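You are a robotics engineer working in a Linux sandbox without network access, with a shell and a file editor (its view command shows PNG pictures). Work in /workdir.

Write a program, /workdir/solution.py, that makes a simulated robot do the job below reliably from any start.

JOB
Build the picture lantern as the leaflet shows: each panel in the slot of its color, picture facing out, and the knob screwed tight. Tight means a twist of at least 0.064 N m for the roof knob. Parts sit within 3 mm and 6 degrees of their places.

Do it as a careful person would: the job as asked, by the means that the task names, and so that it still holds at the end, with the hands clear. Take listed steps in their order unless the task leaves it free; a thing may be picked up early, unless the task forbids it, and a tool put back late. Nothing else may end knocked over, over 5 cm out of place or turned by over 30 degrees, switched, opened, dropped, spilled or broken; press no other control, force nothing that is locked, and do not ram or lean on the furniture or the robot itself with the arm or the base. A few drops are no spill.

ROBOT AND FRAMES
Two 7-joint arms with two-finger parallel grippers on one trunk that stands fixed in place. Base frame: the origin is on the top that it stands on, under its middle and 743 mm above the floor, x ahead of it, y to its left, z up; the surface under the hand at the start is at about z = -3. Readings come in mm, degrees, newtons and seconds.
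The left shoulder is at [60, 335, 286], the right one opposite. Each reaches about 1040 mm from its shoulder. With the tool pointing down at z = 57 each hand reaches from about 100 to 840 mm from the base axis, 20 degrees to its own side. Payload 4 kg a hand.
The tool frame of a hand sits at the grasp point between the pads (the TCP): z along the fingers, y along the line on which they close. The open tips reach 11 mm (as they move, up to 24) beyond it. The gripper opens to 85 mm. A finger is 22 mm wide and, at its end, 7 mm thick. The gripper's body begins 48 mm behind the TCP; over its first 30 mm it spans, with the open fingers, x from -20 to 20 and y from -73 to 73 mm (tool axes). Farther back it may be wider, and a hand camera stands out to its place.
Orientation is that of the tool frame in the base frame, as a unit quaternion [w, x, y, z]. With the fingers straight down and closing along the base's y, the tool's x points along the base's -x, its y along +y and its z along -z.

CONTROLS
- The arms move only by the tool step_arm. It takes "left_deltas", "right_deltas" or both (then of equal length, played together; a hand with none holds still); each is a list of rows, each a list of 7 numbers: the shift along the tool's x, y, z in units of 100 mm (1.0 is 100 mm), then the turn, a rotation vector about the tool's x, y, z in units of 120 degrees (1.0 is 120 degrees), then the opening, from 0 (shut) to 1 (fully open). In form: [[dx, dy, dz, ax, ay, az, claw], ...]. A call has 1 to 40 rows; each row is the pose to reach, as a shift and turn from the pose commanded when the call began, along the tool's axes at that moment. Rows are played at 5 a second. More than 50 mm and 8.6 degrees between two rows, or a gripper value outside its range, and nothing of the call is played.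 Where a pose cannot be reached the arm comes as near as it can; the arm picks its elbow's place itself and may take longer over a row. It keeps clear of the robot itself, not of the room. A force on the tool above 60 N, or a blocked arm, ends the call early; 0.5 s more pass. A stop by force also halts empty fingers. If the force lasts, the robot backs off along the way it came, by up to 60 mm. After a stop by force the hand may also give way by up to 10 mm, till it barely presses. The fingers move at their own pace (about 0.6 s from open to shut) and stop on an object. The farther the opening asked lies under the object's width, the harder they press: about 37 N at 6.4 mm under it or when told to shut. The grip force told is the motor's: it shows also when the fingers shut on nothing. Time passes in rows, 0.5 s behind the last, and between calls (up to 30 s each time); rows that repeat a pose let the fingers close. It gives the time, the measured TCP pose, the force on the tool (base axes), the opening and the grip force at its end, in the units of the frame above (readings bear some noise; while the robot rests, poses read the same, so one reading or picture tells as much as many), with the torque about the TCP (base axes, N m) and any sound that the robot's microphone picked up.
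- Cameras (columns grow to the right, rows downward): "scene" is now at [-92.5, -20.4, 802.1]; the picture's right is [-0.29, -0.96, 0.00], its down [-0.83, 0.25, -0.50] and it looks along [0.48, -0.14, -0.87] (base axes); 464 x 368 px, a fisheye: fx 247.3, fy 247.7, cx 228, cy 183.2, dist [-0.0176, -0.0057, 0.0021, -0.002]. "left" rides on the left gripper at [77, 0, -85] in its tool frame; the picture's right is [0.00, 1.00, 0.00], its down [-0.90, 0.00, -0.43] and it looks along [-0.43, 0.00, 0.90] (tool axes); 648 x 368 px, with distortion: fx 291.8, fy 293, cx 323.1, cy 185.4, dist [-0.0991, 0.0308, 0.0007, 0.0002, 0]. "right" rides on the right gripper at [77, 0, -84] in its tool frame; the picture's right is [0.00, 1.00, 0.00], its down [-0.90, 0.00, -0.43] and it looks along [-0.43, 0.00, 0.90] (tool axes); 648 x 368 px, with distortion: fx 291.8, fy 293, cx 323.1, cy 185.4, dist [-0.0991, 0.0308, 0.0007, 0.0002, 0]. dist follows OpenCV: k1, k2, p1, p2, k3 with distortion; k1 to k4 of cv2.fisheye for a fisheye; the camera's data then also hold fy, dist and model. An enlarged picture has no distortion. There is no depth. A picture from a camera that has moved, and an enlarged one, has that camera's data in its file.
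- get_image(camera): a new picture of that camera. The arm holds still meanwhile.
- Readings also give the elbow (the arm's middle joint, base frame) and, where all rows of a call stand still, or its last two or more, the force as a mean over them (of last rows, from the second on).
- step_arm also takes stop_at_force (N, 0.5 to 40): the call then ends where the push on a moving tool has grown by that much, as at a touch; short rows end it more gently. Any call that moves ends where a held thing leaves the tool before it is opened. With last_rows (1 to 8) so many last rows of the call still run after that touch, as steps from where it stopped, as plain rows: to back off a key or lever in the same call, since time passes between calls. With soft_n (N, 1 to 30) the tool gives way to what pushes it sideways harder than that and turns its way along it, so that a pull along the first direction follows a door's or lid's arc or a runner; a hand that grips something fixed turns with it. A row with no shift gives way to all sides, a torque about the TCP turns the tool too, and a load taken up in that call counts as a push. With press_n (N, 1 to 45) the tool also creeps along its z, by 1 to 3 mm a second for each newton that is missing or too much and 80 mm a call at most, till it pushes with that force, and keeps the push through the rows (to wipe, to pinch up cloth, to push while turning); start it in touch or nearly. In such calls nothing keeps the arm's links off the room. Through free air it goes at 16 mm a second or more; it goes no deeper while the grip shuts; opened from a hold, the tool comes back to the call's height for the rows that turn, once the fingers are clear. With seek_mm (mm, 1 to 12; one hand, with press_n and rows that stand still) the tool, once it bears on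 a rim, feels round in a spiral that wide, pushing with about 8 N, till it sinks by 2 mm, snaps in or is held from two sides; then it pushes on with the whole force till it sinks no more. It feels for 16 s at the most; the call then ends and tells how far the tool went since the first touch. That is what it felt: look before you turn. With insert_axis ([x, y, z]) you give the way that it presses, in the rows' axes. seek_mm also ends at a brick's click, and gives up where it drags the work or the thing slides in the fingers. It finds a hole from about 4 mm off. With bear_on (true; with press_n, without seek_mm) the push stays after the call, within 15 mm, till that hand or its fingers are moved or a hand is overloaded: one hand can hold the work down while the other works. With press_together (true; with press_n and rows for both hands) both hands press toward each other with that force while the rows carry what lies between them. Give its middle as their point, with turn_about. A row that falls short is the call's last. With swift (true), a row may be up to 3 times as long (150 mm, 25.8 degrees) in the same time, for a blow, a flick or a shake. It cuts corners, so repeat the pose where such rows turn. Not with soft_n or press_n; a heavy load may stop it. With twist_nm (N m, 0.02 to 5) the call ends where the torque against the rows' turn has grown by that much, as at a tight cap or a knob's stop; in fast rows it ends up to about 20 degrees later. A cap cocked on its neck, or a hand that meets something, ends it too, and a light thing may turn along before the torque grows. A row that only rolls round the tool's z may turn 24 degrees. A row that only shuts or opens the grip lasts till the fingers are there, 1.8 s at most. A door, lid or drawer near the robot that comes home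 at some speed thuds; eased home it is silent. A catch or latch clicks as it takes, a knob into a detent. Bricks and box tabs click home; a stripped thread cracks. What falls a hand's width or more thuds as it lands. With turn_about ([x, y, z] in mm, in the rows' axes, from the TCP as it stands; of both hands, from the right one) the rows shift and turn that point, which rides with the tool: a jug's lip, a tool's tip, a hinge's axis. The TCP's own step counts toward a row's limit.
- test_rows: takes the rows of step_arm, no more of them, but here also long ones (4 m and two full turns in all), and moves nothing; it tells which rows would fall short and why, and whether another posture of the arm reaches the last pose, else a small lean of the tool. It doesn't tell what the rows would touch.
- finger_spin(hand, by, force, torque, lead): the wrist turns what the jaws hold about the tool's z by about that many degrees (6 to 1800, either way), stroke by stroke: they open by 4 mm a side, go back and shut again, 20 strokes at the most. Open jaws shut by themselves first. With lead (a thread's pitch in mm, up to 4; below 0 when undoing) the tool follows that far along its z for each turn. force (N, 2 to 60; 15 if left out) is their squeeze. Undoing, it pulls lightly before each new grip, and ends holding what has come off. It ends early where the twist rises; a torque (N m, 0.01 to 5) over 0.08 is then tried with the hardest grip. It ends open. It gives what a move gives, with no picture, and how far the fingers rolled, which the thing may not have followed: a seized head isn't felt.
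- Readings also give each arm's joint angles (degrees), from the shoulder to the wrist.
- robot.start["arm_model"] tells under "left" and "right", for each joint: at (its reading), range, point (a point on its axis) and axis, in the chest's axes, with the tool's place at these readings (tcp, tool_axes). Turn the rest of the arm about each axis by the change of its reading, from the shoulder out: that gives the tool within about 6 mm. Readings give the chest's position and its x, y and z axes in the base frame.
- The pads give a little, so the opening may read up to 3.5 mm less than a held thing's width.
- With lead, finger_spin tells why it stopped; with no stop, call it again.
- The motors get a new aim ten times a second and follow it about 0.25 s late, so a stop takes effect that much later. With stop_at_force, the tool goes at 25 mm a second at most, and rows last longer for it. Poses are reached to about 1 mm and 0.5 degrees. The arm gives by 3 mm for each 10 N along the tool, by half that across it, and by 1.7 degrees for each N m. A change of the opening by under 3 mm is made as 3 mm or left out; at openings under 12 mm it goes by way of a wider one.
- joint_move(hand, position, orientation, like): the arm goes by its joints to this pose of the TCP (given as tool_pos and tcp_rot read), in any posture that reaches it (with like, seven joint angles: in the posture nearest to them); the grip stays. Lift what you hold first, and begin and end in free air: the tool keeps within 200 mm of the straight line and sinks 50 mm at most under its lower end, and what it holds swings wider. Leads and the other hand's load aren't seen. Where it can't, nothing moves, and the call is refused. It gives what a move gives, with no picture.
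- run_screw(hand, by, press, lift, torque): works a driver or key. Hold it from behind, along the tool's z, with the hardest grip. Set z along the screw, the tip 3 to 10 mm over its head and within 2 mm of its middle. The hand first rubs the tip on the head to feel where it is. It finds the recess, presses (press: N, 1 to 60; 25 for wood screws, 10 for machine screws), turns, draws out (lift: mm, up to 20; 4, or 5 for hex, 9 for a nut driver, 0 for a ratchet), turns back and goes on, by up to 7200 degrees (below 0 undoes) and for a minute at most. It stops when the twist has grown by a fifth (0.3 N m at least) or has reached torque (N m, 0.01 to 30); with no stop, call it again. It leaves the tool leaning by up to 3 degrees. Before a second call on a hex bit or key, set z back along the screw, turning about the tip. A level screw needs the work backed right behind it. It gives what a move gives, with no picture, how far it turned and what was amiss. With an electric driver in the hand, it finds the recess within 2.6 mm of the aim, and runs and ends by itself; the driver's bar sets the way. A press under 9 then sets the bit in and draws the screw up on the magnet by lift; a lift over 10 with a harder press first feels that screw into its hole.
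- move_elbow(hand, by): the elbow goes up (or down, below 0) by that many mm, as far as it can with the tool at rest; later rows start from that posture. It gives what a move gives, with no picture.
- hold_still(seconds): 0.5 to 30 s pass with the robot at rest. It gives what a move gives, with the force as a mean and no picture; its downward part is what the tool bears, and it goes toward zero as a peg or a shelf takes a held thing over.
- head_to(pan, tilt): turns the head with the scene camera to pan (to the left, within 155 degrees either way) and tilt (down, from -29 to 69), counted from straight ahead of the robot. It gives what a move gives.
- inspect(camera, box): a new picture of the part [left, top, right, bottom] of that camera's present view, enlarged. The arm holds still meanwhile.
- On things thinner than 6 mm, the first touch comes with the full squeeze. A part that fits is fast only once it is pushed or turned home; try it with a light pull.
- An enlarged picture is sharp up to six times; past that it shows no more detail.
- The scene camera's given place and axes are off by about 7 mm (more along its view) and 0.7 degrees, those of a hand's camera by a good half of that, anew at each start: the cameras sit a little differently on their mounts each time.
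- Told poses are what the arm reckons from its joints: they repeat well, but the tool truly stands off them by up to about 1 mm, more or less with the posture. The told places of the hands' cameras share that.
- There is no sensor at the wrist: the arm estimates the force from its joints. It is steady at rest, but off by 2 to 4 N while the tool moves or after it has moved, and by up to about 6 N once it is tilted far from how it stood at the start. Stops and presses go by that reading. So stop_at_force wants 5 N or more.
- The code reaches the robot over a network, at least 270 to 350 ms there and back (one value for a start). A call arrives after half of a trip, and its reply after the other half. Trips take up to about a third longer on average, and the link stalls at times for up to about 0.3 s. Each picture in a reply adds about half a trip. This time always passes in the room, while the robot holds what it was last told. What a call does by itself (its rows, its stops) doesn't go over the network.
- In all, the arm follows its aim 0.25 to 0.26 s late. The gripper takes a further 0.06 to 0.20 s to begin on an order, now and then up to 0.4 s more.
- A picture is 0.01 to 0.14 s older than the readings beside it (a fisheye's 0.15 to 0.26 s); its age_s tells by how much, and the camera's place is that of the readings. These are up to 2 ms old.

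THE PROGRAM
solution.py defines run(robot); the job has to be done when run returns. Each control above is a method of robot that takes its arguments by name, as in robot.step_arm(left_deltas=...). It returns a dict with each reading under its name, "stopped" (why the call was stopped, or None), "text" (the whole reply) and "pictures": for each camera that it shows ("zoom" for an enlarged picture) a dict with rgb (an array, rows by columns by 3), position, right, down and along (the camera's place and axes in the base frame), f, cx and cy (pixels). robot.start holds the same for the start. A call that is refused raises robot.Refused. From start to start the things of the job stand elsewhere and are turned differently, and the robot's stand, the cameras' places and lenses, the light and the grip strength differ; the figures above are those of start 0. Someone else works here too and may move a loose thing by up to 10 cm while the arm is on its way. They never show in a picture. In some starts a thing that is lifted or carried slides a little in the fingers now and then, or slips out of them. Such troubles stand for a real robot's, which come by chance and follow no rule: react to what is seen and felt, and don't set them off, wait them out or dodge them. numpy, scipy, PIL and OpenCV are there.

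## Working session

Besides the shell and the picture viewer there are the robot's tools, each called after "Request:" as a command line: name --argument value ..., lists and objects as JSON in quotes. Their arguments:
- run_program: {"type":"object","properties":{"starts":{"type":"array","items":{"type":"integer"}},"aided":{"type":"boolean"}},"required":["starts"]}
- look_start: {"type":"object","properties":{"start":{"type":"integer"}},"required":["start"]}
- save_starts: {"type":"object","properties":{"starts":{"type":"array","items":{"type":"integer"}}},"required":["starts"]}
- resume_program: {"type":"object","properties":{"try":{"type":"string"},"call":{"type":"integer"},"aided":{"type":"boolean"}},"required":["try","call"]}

Start 0 reads:
time_s: 0.0
left_tool_pos: [436.3, 143.8, 336.1]
left_tcp_rot: [0.001, 0.002, 1.0, 0.0]
left_force: [0.0, 0.0, -0.1]
left_moment: [-0.01, -0.01, 0.01]
left_gripper_width: 85.3
left_grip_force: 0.0
left_joint angles: [4.9, 17.4, -29.5, 82.8, 8.6, 81.9, 145.7]
left_elbow: [182.9, 326.1, 687.9]
right_tool_pos: [497.0, -220.0, 291.0]
right_tcp_rot: [0.0, 0.0, 1.0, 0.0]
right_force: [-1.4, -0.2, 0.4]
right_moment: [0.0, -0.2, -0.01]
right_gripper_width: 85.3
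right_grip_force: 0.1
right_joint angles: [-17.6, 28.1, -50.2, 83.1, 21.7, 78.8, 146.5]
right_elbow: [243.0, -396.0, 659.1]
chest position: [-0.0, -0.1, 285.9]
chest axes: [[1.0, 0.0003, 0.0], [-0.0003, 1.0, 0.0], [0.0, 0.0, 1.0]]
head pan, tilt: [-16.8, 60.2]
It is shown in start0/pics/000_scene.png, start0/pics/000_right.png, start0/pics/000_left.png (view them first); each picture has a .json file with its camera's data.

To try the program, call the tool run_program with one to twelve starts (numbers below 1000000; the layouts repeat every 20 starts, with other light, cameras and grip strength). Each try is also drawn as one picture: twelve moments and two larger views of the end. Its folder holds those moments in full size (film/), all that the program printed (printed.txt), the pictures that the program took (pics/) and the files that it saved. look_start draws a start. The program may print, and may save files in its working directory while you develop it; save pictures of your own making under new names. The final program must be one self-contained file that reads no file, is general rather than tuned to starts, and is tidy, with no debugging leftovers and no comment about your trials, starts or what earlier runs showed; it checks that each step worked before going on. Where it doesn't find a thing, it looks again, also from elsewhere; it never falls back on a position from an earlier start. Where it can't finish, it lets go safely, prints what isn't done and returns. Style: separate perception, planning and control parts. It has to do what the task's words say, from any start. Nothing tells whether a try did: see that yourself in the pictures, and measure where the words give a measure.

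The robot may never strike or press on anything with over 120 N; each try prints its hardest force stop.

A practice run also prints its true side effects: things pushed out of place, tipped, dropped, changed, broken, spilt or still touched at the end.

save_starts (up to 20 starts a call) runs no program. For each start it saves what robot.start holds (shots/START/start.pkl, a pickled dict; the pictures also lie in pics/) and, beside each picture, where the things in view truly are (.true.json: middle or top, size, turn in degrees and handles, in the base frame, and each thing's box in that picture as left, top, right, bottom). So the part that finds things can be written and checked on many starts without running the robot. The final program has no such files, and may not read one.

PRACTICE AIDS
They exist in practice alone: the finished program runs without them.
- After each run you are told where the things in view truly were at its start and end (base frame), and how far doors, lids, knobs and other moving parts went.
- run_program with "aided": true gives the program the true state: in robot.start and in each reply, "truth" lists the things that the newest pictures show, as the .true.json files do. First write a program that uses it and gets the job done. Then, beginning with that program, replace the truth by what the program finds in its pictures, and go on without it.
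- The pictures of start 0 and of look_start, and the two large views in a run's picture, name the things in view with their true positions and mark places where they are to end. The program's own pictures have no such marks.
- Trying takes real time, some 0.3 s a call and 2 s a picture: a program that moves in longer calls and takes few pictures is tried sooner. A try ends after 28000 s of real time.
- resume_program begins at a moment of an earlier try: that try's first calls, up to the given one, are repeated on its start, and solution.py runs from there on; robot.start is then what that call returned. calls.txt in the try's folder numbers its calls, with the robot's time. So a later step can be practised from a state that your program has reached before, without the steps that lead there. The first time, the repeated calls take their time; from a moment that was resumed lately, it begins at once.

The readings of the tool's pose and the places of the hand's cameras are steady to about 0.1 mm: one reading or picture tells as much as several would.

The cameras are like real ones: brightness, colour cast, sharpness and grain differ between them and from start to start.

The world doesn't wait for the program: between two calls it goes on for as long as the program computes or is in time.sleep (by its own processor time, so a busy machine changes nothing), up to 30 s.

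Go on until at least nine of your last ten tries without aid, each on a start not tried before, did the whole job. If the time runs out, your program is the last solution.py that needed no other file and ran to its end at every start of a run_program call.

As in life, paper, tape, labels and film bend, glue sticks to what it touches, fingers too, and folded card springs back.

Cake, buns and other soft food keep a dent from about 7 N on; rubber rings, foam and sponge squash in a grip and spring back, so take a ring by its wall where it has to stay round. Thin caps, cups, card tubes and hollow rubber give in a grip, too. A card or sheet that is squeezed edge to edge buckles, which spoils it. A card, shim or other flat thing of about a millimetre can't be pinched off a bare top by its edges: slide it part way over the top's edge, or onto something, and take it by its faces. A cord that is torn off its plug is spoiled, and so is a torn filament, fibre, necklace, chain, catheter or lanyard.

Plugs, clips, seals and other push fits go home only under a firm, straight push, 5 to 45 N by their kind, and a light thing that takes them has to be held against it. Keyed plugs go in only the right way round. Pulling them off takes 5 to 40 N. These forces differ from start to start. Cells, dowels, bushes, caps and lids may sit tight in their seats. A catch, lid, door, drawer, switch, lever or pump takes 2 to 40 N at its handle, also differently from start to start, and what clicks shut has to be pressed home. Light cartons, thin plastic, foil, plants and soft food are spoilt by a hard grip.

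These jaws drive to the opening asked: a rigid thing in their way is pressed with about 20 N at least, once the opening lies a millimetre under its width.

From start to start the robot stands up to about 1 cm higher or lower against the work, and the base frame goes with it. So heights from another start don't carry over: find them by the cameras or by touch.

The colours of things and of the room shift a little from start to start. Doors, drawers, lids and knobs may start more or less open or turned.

```bash
cd /workdir; ls -laR . | head -50; for f in start0/pics/*.json; do echo $f; cat $f; echo; done; nproc; free -g; python3 -c "import cv2, scipy, numpy; print(cv2.__version__, scipy.__version__, numpy.__version__)"; pip list 2>/dev/null
```

```text
.:
total 16
drwxr-xr-x  4 agent agent 4096 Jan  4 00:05 .
drwxr-xr-x 22 root  root  4096 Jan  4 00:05 ..
drwxr-xr-x  2 agent agent 4096 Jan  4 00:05 pics
drwxr-xr-x  3 agent agent 4096 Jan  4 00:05 start0

./pics:
total 8
drwxr-xr-x 2 agent agent 4096 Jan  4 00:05 .
drwxr-xr-x 4 agent agent 4096 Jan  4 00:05 ..

./start0:
total 12
drwxr-xr-x 3 agent agent 4096 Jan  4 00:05 .
drwxr-xr-x 4 agent agent 4096 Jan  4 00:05 ..
drwxr-xr-x 2 agent agent 4096 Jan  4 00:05 pics

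./start0/pics:
total 952
drwxr-xr-x 2 agent agent   4096 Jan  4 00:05 .
drwxr-xr-x 3 agent agent   4096 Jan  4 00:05 ..
-rw-r--r-- 1 agent agent    270 Jan  1  1970 000_left.json
-rw-r--r-- 1 agent agent 322217 Jan  1  1970 000_left.png
-rw-r--r-- 1 agent agent    268 Jan  1  1970 000_right.json
-rw-r--r-- 1 agent agent 344719 Jan  1  1970 000_right.png
-rw-r--r-- 1 agent agent    271 Jan  1  1970 000_scene.json
-rw-r--r-- 1 agent agent 280463 Jan  1  1970 000_scene.png
start0/pics/000_left.json
{"position": [359.5, 144.4, 420.2], "right": [0.004, 1.0, -0.0003], "down": [0.9019, -0.0035, 0.4321], "along": [0.4321, -0.002, -0.9019], "f": 291.8, "cx": 323.1, "cy": 185.4, "fy": 293.0, "dist": [-0.0991, 0.0308, 0.0007, 0.0002, 0], "model": "radial", "age_s": 0.041}
start0/pics/000_right.json
{"position": [418.5, -220.6, 376.0], "right": [-0.0001, 1.0, 0.0002], "down": [0.9023, 0.0, 0.4311], "along": [0.4311, 0.0001, -0.9023], "f": 291.8, "cx": 323.1, "cy": 185.4, "fy": 293.0, "dist": [-0.0991, 0.0308, 0.0007, 0.0002, 0], "model": "radial", "age_s": 0.037}
start0/pics/000_scene.json
{"position": [-92.5, -20.4, 802.1], "right": [-0.2882, -0.9576, 0.0], "down": [-0.8307, 0.25, -0.4974], "along": [0.4763, -0.1433, -0.8675], "f": 247.3, "cx": 228.0, "cy": 183.2, "fy": 247.7, "dist": [-0.0176, -0.0057, 0.0021, -0.002], "model": "fisheye", "age_s": 0.156}
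2
               total        used        free      shared  buff/cache   available
Mem:               3           0           3           0           0           3
Swap:              0           0           0
4.12.0 1.16.1 2.3.5
```

View /workdir/start0/pics/000_scene.png

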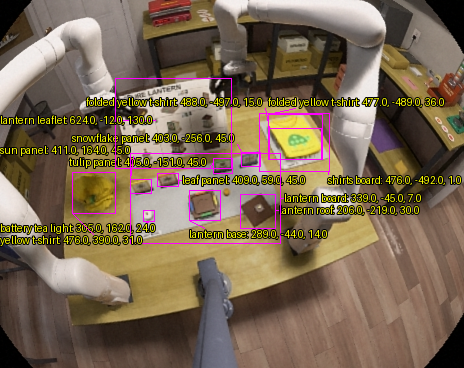

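View /workdir/start0/pics/000_right.png

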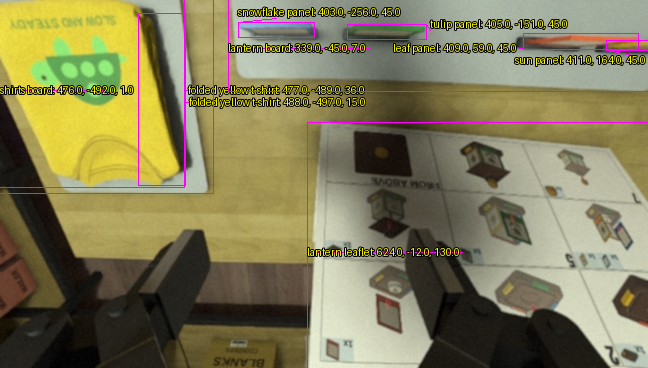

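View /workdir/start0/pics/000_left.png

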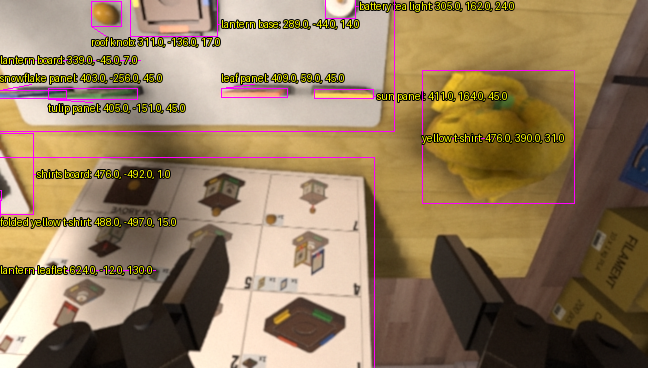

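Request:
save_starts --starts '[0,1,2,3,4,5,6,7,8,9,10,11,12,13,14,15,16,17,18,19]'

```text
shots/0: start.pkl, pics/000_scene.true.json, pics/000_right.true.json, pics/000_left.true.json
shots/1: start.pkl, pics/000_scene.true.json, pics/000_right.true.json, pics/000_left.true.json
shots/2: start.pkl, pics/000_scene.true.json, pics/000_right.true.json, pics/000_left.true.json
shots/3: start.pkl, pics/000_scene.true.json, pics/000_right.true.json, pics/000_left.true.json
shots/4: start.pkl, pics/000_scene.true.json, pics/000_right.true.json, pics/000_left.true.json
shots/5: start.pkl, pics/000_scene.true.json, pics/000_right.true.json, pics/000_left.true.json
shots/6: start.pkl, pics/000_scene.true.json, pics/000_right.true.json, pics/000_left.true.json
shots/7: start.pkl, pics/000_scene.true.json, pics/000_right.true.json, pics/000_left.true.json
shots/8: start.pkl, pics/000_scene.true.json, pics/000_right.true.json, pics/000_left.true.json
shots/9: start.pkl, pics/000_scene.true.json, pics/000_right.true.json, pics/000_left.true.json
shots/10: start.pkl, pics/000_scene.true.json, pics/000_right.true.json, pics/000_left.true.json
shots/11: start.pkl, pics/000_scene.true.json, pics/000_right.true.json, pics/000_left.true.json
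shots/12: start.pkl, pics/000_scene.true.json, pics/000_right.true.json, pics/000_left.true.json
shots/13: start.pkl, pics/000_scene.true.json, pics/000_right.true.json, pics/000_left.true.json
shots/14: start.pkl, pics/000_scene.true.json, pics/000_right.true.json, pics/000_left.true.json
shots/15: start.pkl, pics/000_scene.true.json, pics/000_right.true.json, pics/000_left.true.json
shots/16: start.pkl, pics/000_scene.true.json, pics/000_right.true.json, pics/000_left.true.json
shots/17: start.pkl, pics/000_scene.true.json, pics/000_right.true.json, pics/000_left.true.json
shots/18: start.pkl, pics/000_scene.true.json, pics/000_right.true.json, pics/000_left.true.json
shots/19: start.pkl, pics/000_scene.true.json, pics/000_right.true.json, pics/000_left.true.json
```

```bash
cd /workdir; ls -R shots/0; cat shots/0/pics/000_scene.true.json; echo; python3 -c "
import pickle
d=pickle.load(open('shots/0/start.pkl','rb'))
for k,v in d.items():
    if k=='pictures':
        for c,p in v.items():
            print(c,{a:(b if a!='rgb' else b.shape) for a,b in p.items()})
    else: print(k,repr(v))
"
```

```text
shots/0:
pics
start.pkl

shots/0/pics:
000_left.json
000_left.png
000_left.true.json
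000_right.json
000_right.png
000_right.true.json
000_scene.json
000_scene.png
000_scene.true.json
{"time_s": 0.0, "things": [{"name": "tulip panel", "centre": [405.0, -151.0, 45.0], "size": [66.0, 4.0, 80.0], "yaw": -91.0, "tilt": 3, "foot_top_z": [5.0, 85.0], "box": [213, 158, 232, 173]}, {"name": "sun panel", "centre": [411.0, 164.0, 45.0], "size": [66.0, 4.0, 80.0], "yaw": -91.0, "tilt": 3, "foot_top_z": [5.0, 85.0], "box": [130, 179, 151, 193]}, {"name": "leaf panel", "centre": [409.0, 59.0, 45.0], "size": [66.0, 4.0, 80.0], "yaw": -91.0, "tilt": 3, "foot_top_z": [5.0, 85.0], "box": [157, 173, 178, 186]}, {"name": "snowflake panel", "centre": [403.0, -256.0, 45.0], "size": [66.0, 4.0, 80.0], "yaw": -91.0, "tilt": 3, "foot_top_z": [5.0, 85.0], "box": [241, 152, 260, 166]}, {"name": "battery tea light", "centre": [305.0, 162.0, 24.0], "size": [36.0, 36.0, 37.0], "yaw": -108.0, "tilt": 0, "foot_top_z": [5.0, 42.0], "box": [143, 210, 154, 221]}, {"name": "lantern roof", "centre": [206.0, -219.0, 30.0], "size": [92.0, 92.0, 53.0], "yaw": -164.0, "tilt": 11, "foot_top_z": [-7.0, 67.0], "box": [240, 194, 275, 228]}, {"name": "roof knob", "centre": [311.0, -136.0, 17.0], "size": [26.0, 26.0, 24.0], "yaw": -159.0, "tilt": 0, "foot_top_z": [5.0, 29.0]}, {"name": "lantern leaflet", "centre": [624.0, -12.0, 130.0], "size": [420.0, 193.0, 265.0], "yaw": -95.0, "tilt": 0, "foot_top_z": [-3.0, 263.0], "box": [115, 78, 231, 168]}, {"name": "folded yellow t-shirt", "centre": [477.0, -489.0, 36.0], "size": [189.0, 229.0, 21.0], "yaw": -90.0, "tilt": 0, "foot_top_z": [26.0, 47.0], "box": [268, 114, 322, 159]}, {"name": "lantern board", "centre": [339.0, -45.0, 7.0], "size": [540.0, 240.0, 20.0], "yaw": -91.0, "tilt": 0, "foot_top_z": [-3.0, 17.0], "box": [130, 153, 280, 243]}, {"name":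 "lantern base", "centre": [289.0, -44.0, 14.0], "size": [94.0, 94.0, 18.0], "yaw": -91.0, "tilt": 0, "foot_top_z": [5.0, 23.0], "box": [189, 190, 220, 220]}, {"name": "folded yellow t-shirt", "centre": [488.0, -497.0, 15.0], "size": [189.0, 229.0, 21.0], "yaw": -92.0, "tilt": 0, "foot_top_z": [3.0, 28.0], "box": [269, 128, 321, 159]}, {"name": "yellow t-shirt", "centre": [476.0, 390.0, 31.0], "corners": [[488.0, 481.0, 19.0], [384.0, 354.0, 4.0], [487.0, 293.0, 9.0], [589.0, 422.0, 3.0]], "top_z": 109.0, "own_corners": [[481.0, 324.0, -1.0], [477.0, 373.0, -1.0], [576.0, 422.0, -2.0], [402.0, 337.0, -2.0]], "lies_open": 0.19, "neck": [490.0, 468.0, -1.0], "box": [72, 172, 115, 213]}, {"name": "shirts board", "centre": [476.0, -492.0, 1.0], "size": [230.0, 270.0, 8.0], "yaw": -91.0, "tilt": 0, "foot_top_z": [-3.0, 5.0], "box": [259, 113, 329, 171]}]}
stopped None
text 'time_s: 0.0\nleft_tool_pos: [436.3, 143.8, 336.1]\nleft_tcp_rot: [0.001, 0.002, 1.0, 0.0]\nleft_force: [0.0, 0.0, -0.1]\nleft_moment: [-0.01, -0.01, 0.01]\nleft_gripper_width: 85.3\nleft_grip_force: 0.0\nleft_joint angles: [4.9, 17.4, -29.5, 82.8, 8.6, 81.9, 145.7]\nleft_elbow: [182.9, 326.1, 687.9]\nright_tool_pos: [497.0, -220.0, 291.0]\nright_tcp_rot: [0.0, 0.0, 1.0, 0.0]\nright_force: [-1.4, -0.2, 0.4]\nright_moment: [0.0, -0.2, -0.01]\nright_gripper_width: 85.3\nright_grip_force: 0.1\nright_joint angles: [-17.6, 28.1, -50.2, 83.1, 21.7, 78.8, 146.5]\nright_elbow: [243.0, -396.0, 659.1]\nchest position: [-0.0, -0.1, 285.9]\nchest axes: [[1.0, 0.0003, 0.0], [-0.0003, 1.0, 0.0], [0.0, 0.0, 1.0]]\nhead pan, tilt: [-16.8, 60.2]'
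time_s 0.0
left_tool_pos [436.3, 143.8, 336.1]
left_tcp_rot [0.001, 0.002, 1.0, 0.0]
left_force [0.0, 0.0, -0.1]
left_moment [-0.01, -0.01, 0.01]
left_gripper_width 85.3
left_grip_force 0.0
left_joint angles [4.9, 17.4, -29.5, 82.8, 8.6, 81.9, 145.7]
left_elbow [182.9, 326.1, 687.9]
right_tool_pos [497.0, -220.0, 291.0]
right_tcp_rot [0.0, 0.0, 1.0, 0.0]
right_force [-1.4, -0.2, 0.4]
right_moment [0.0, -0.2, -0.01]
right_gripper_width 85.3
right_grip_force 0.1
right_joint angles [-17.6, 28.1, -50.2, 83.1, 21.7, 78.8, 146.5]
right_elbow [243.0, -396.0, 659.1]
chest position [-0.0, -0.1, 285.9]
chest axes [[1.0, 0.0003, 0.0], [-0.0003, 1.0, 0.0], [0.0, 0.0, 1.0]]
head pan, tilt [-16.8, 60.2]
scene {'position': array([-92.5, -20.4, 802.1]), 'right': array([-0.2882, -0.9576,  0.    ]), 'down': array([-0.8307,  0.25  , -0.4974]), 'along': array([ 0.4763, -0.1433, -0.8675]), 'f': 247.3, 'cx': 228.0, 'cy': 183.2, 'fy': 247.7, 'dist': array([-0.0176, -0.0057,  0.0021, -0.002 ]), 'model': 'fisheye', 'age_s': 0.156, 'rgb': (368, 464, 3)}
right {'position': array([ 418.5, -220.6,  376. ]), 'right': array([-1.e-04,  1.e+00,  2.e-04]), 'down': array([0.9023, 0.    , 0.4311]), 'along': array([ 4.311e-01,  1.000e-04, -9.023e-01]), 'f': 291.8, 'cx': 323.1, 'cy': 185.4, 'fy': 293.0, 'dist': array([-0.0991,  0.0308,  0.0007,  0.0002,  0.    ]), 'model': 'radial', 'age_s': 0.037, 'rgb': (368, 648, 3)}
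left {'position': array([359.5, 144.4, 420.2]), 'right': array([ 4.e-03,  1.e+00, -3.e-04]), 'down': array([ 0.9019, -0.0035,  0.4321]), 'along': array([ 0.4321, -0.002 , -0.9019]), 'f': 291.8, 'cx': 323.1, 'cy': 185.4, 'fy': 293.0, 'dist': array([-0.0991,  0.0308,  0.0007,  0.0002,  0.    ]), 'model': 'radial', 'age_s': 0.041, 'rgb': (368, 648, 3)}
arm_model {'left': {'at': [4.93, 17.41, -29.53, 82.82, 8.62, 81.93, 145.72], 'range': [[-175.0, 175.0], [-126.0, 126.0], [-175.0, 175.0], [2.0, 145.0], [-175.0, 175.0], [-117.0, 117.0], [-175.0, 175.0]], 'point': [[60.0, 330.0, -128.3], [60.5, 335.4, 0.0], [123.7, 336.3, 200.8], [183.0, 325.6, 402.5], [349.6, 203.4, 374.4], [435.9, 143.8, 359.7], [436.1, 143.7, 192.2]], 'axis': [[0.0, 0.0, -1.0], [0.0859, 0.9963, 0.0], [0.2981, -0.0257, 0.9542], [0.5433, 0.8265, -0.1475], [0.8159, -0.5612, -0.1391], [0.5668, 0.8239, 0.001], [0.0016, 0.0001, -1.0]], 'slides': [False, False, False, False, False, False, False], 'tcp': [436.3, 143.7, 50.2], 'tool_axes': [[-1.0, 0.0043, -0.0016], [0.0043, 1.0, 0.0001], [0.0016, 0.0001, -1.0]]}, 'right': {'at': [-17.58, 28.13, -50.24, 83.15, 21.67, 78.77, 146.5], 'range': [[-175.0, 175.0], [-126.0, 126.0], [-175.0, 175.0], [2.0, 145.0], [-175.0, 175.0], [-117.0, 117.0], [-175.0, 175.0]], 'point': [[60.0, -330.0, -128.3], [58.4, -335.1, 0.0], [151.0, -371.2, 185.6], [242.7, -395.9, 373.4], [410.3, -277.8, 335.3], [496.8, -220.3, 314.7], [496.8, -220.1, 147.2]], 'axis': [[0.0, 0.0, 1.0], [0.302, 0.9533, 0.0], [-0.4494, 0.1424, -0.8819], [-0.4532, 0.8144, 0.3624], [-0.818, -0.5415, 0.1941], [-0.552, 0.8338, 0.0002], [-0.0004, -0.0006, 1.0]], 'slides': [False, False, False, False, False, False, False], 'tcp': [496.9, -220.0, 5.2], 'tool_axes': [[-1.0, 0.0, -0.0004], [0.0, 1.0, 0.0006], [0.0004, 0.0006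, -1.0]]}}
```

```bash
cd /workdir; mkdir -p dev; python3 -c "
import pickle,numpy as np,cv2
ims=[]
for s in range(20):
    d=pickle.load(open(f'shots/{s}/start.pkl','rb'))
    im=np.ascontiguousarray(d['pictures']['scene']['rgb'][:,:,::-1])
    cv2.putText(im,str(s),(5,20),0,0.7,(0,255,255),2)
    ims.append(im)
for k in range(2):
    rows=[np.hstack(ims[k*10+i*3:k*10+i*3+3]) for i in range(3)]
    cv2.imwrite(f'dev/m{k}.png',np.vstack(rows))
"
```

```text
(no output)
```

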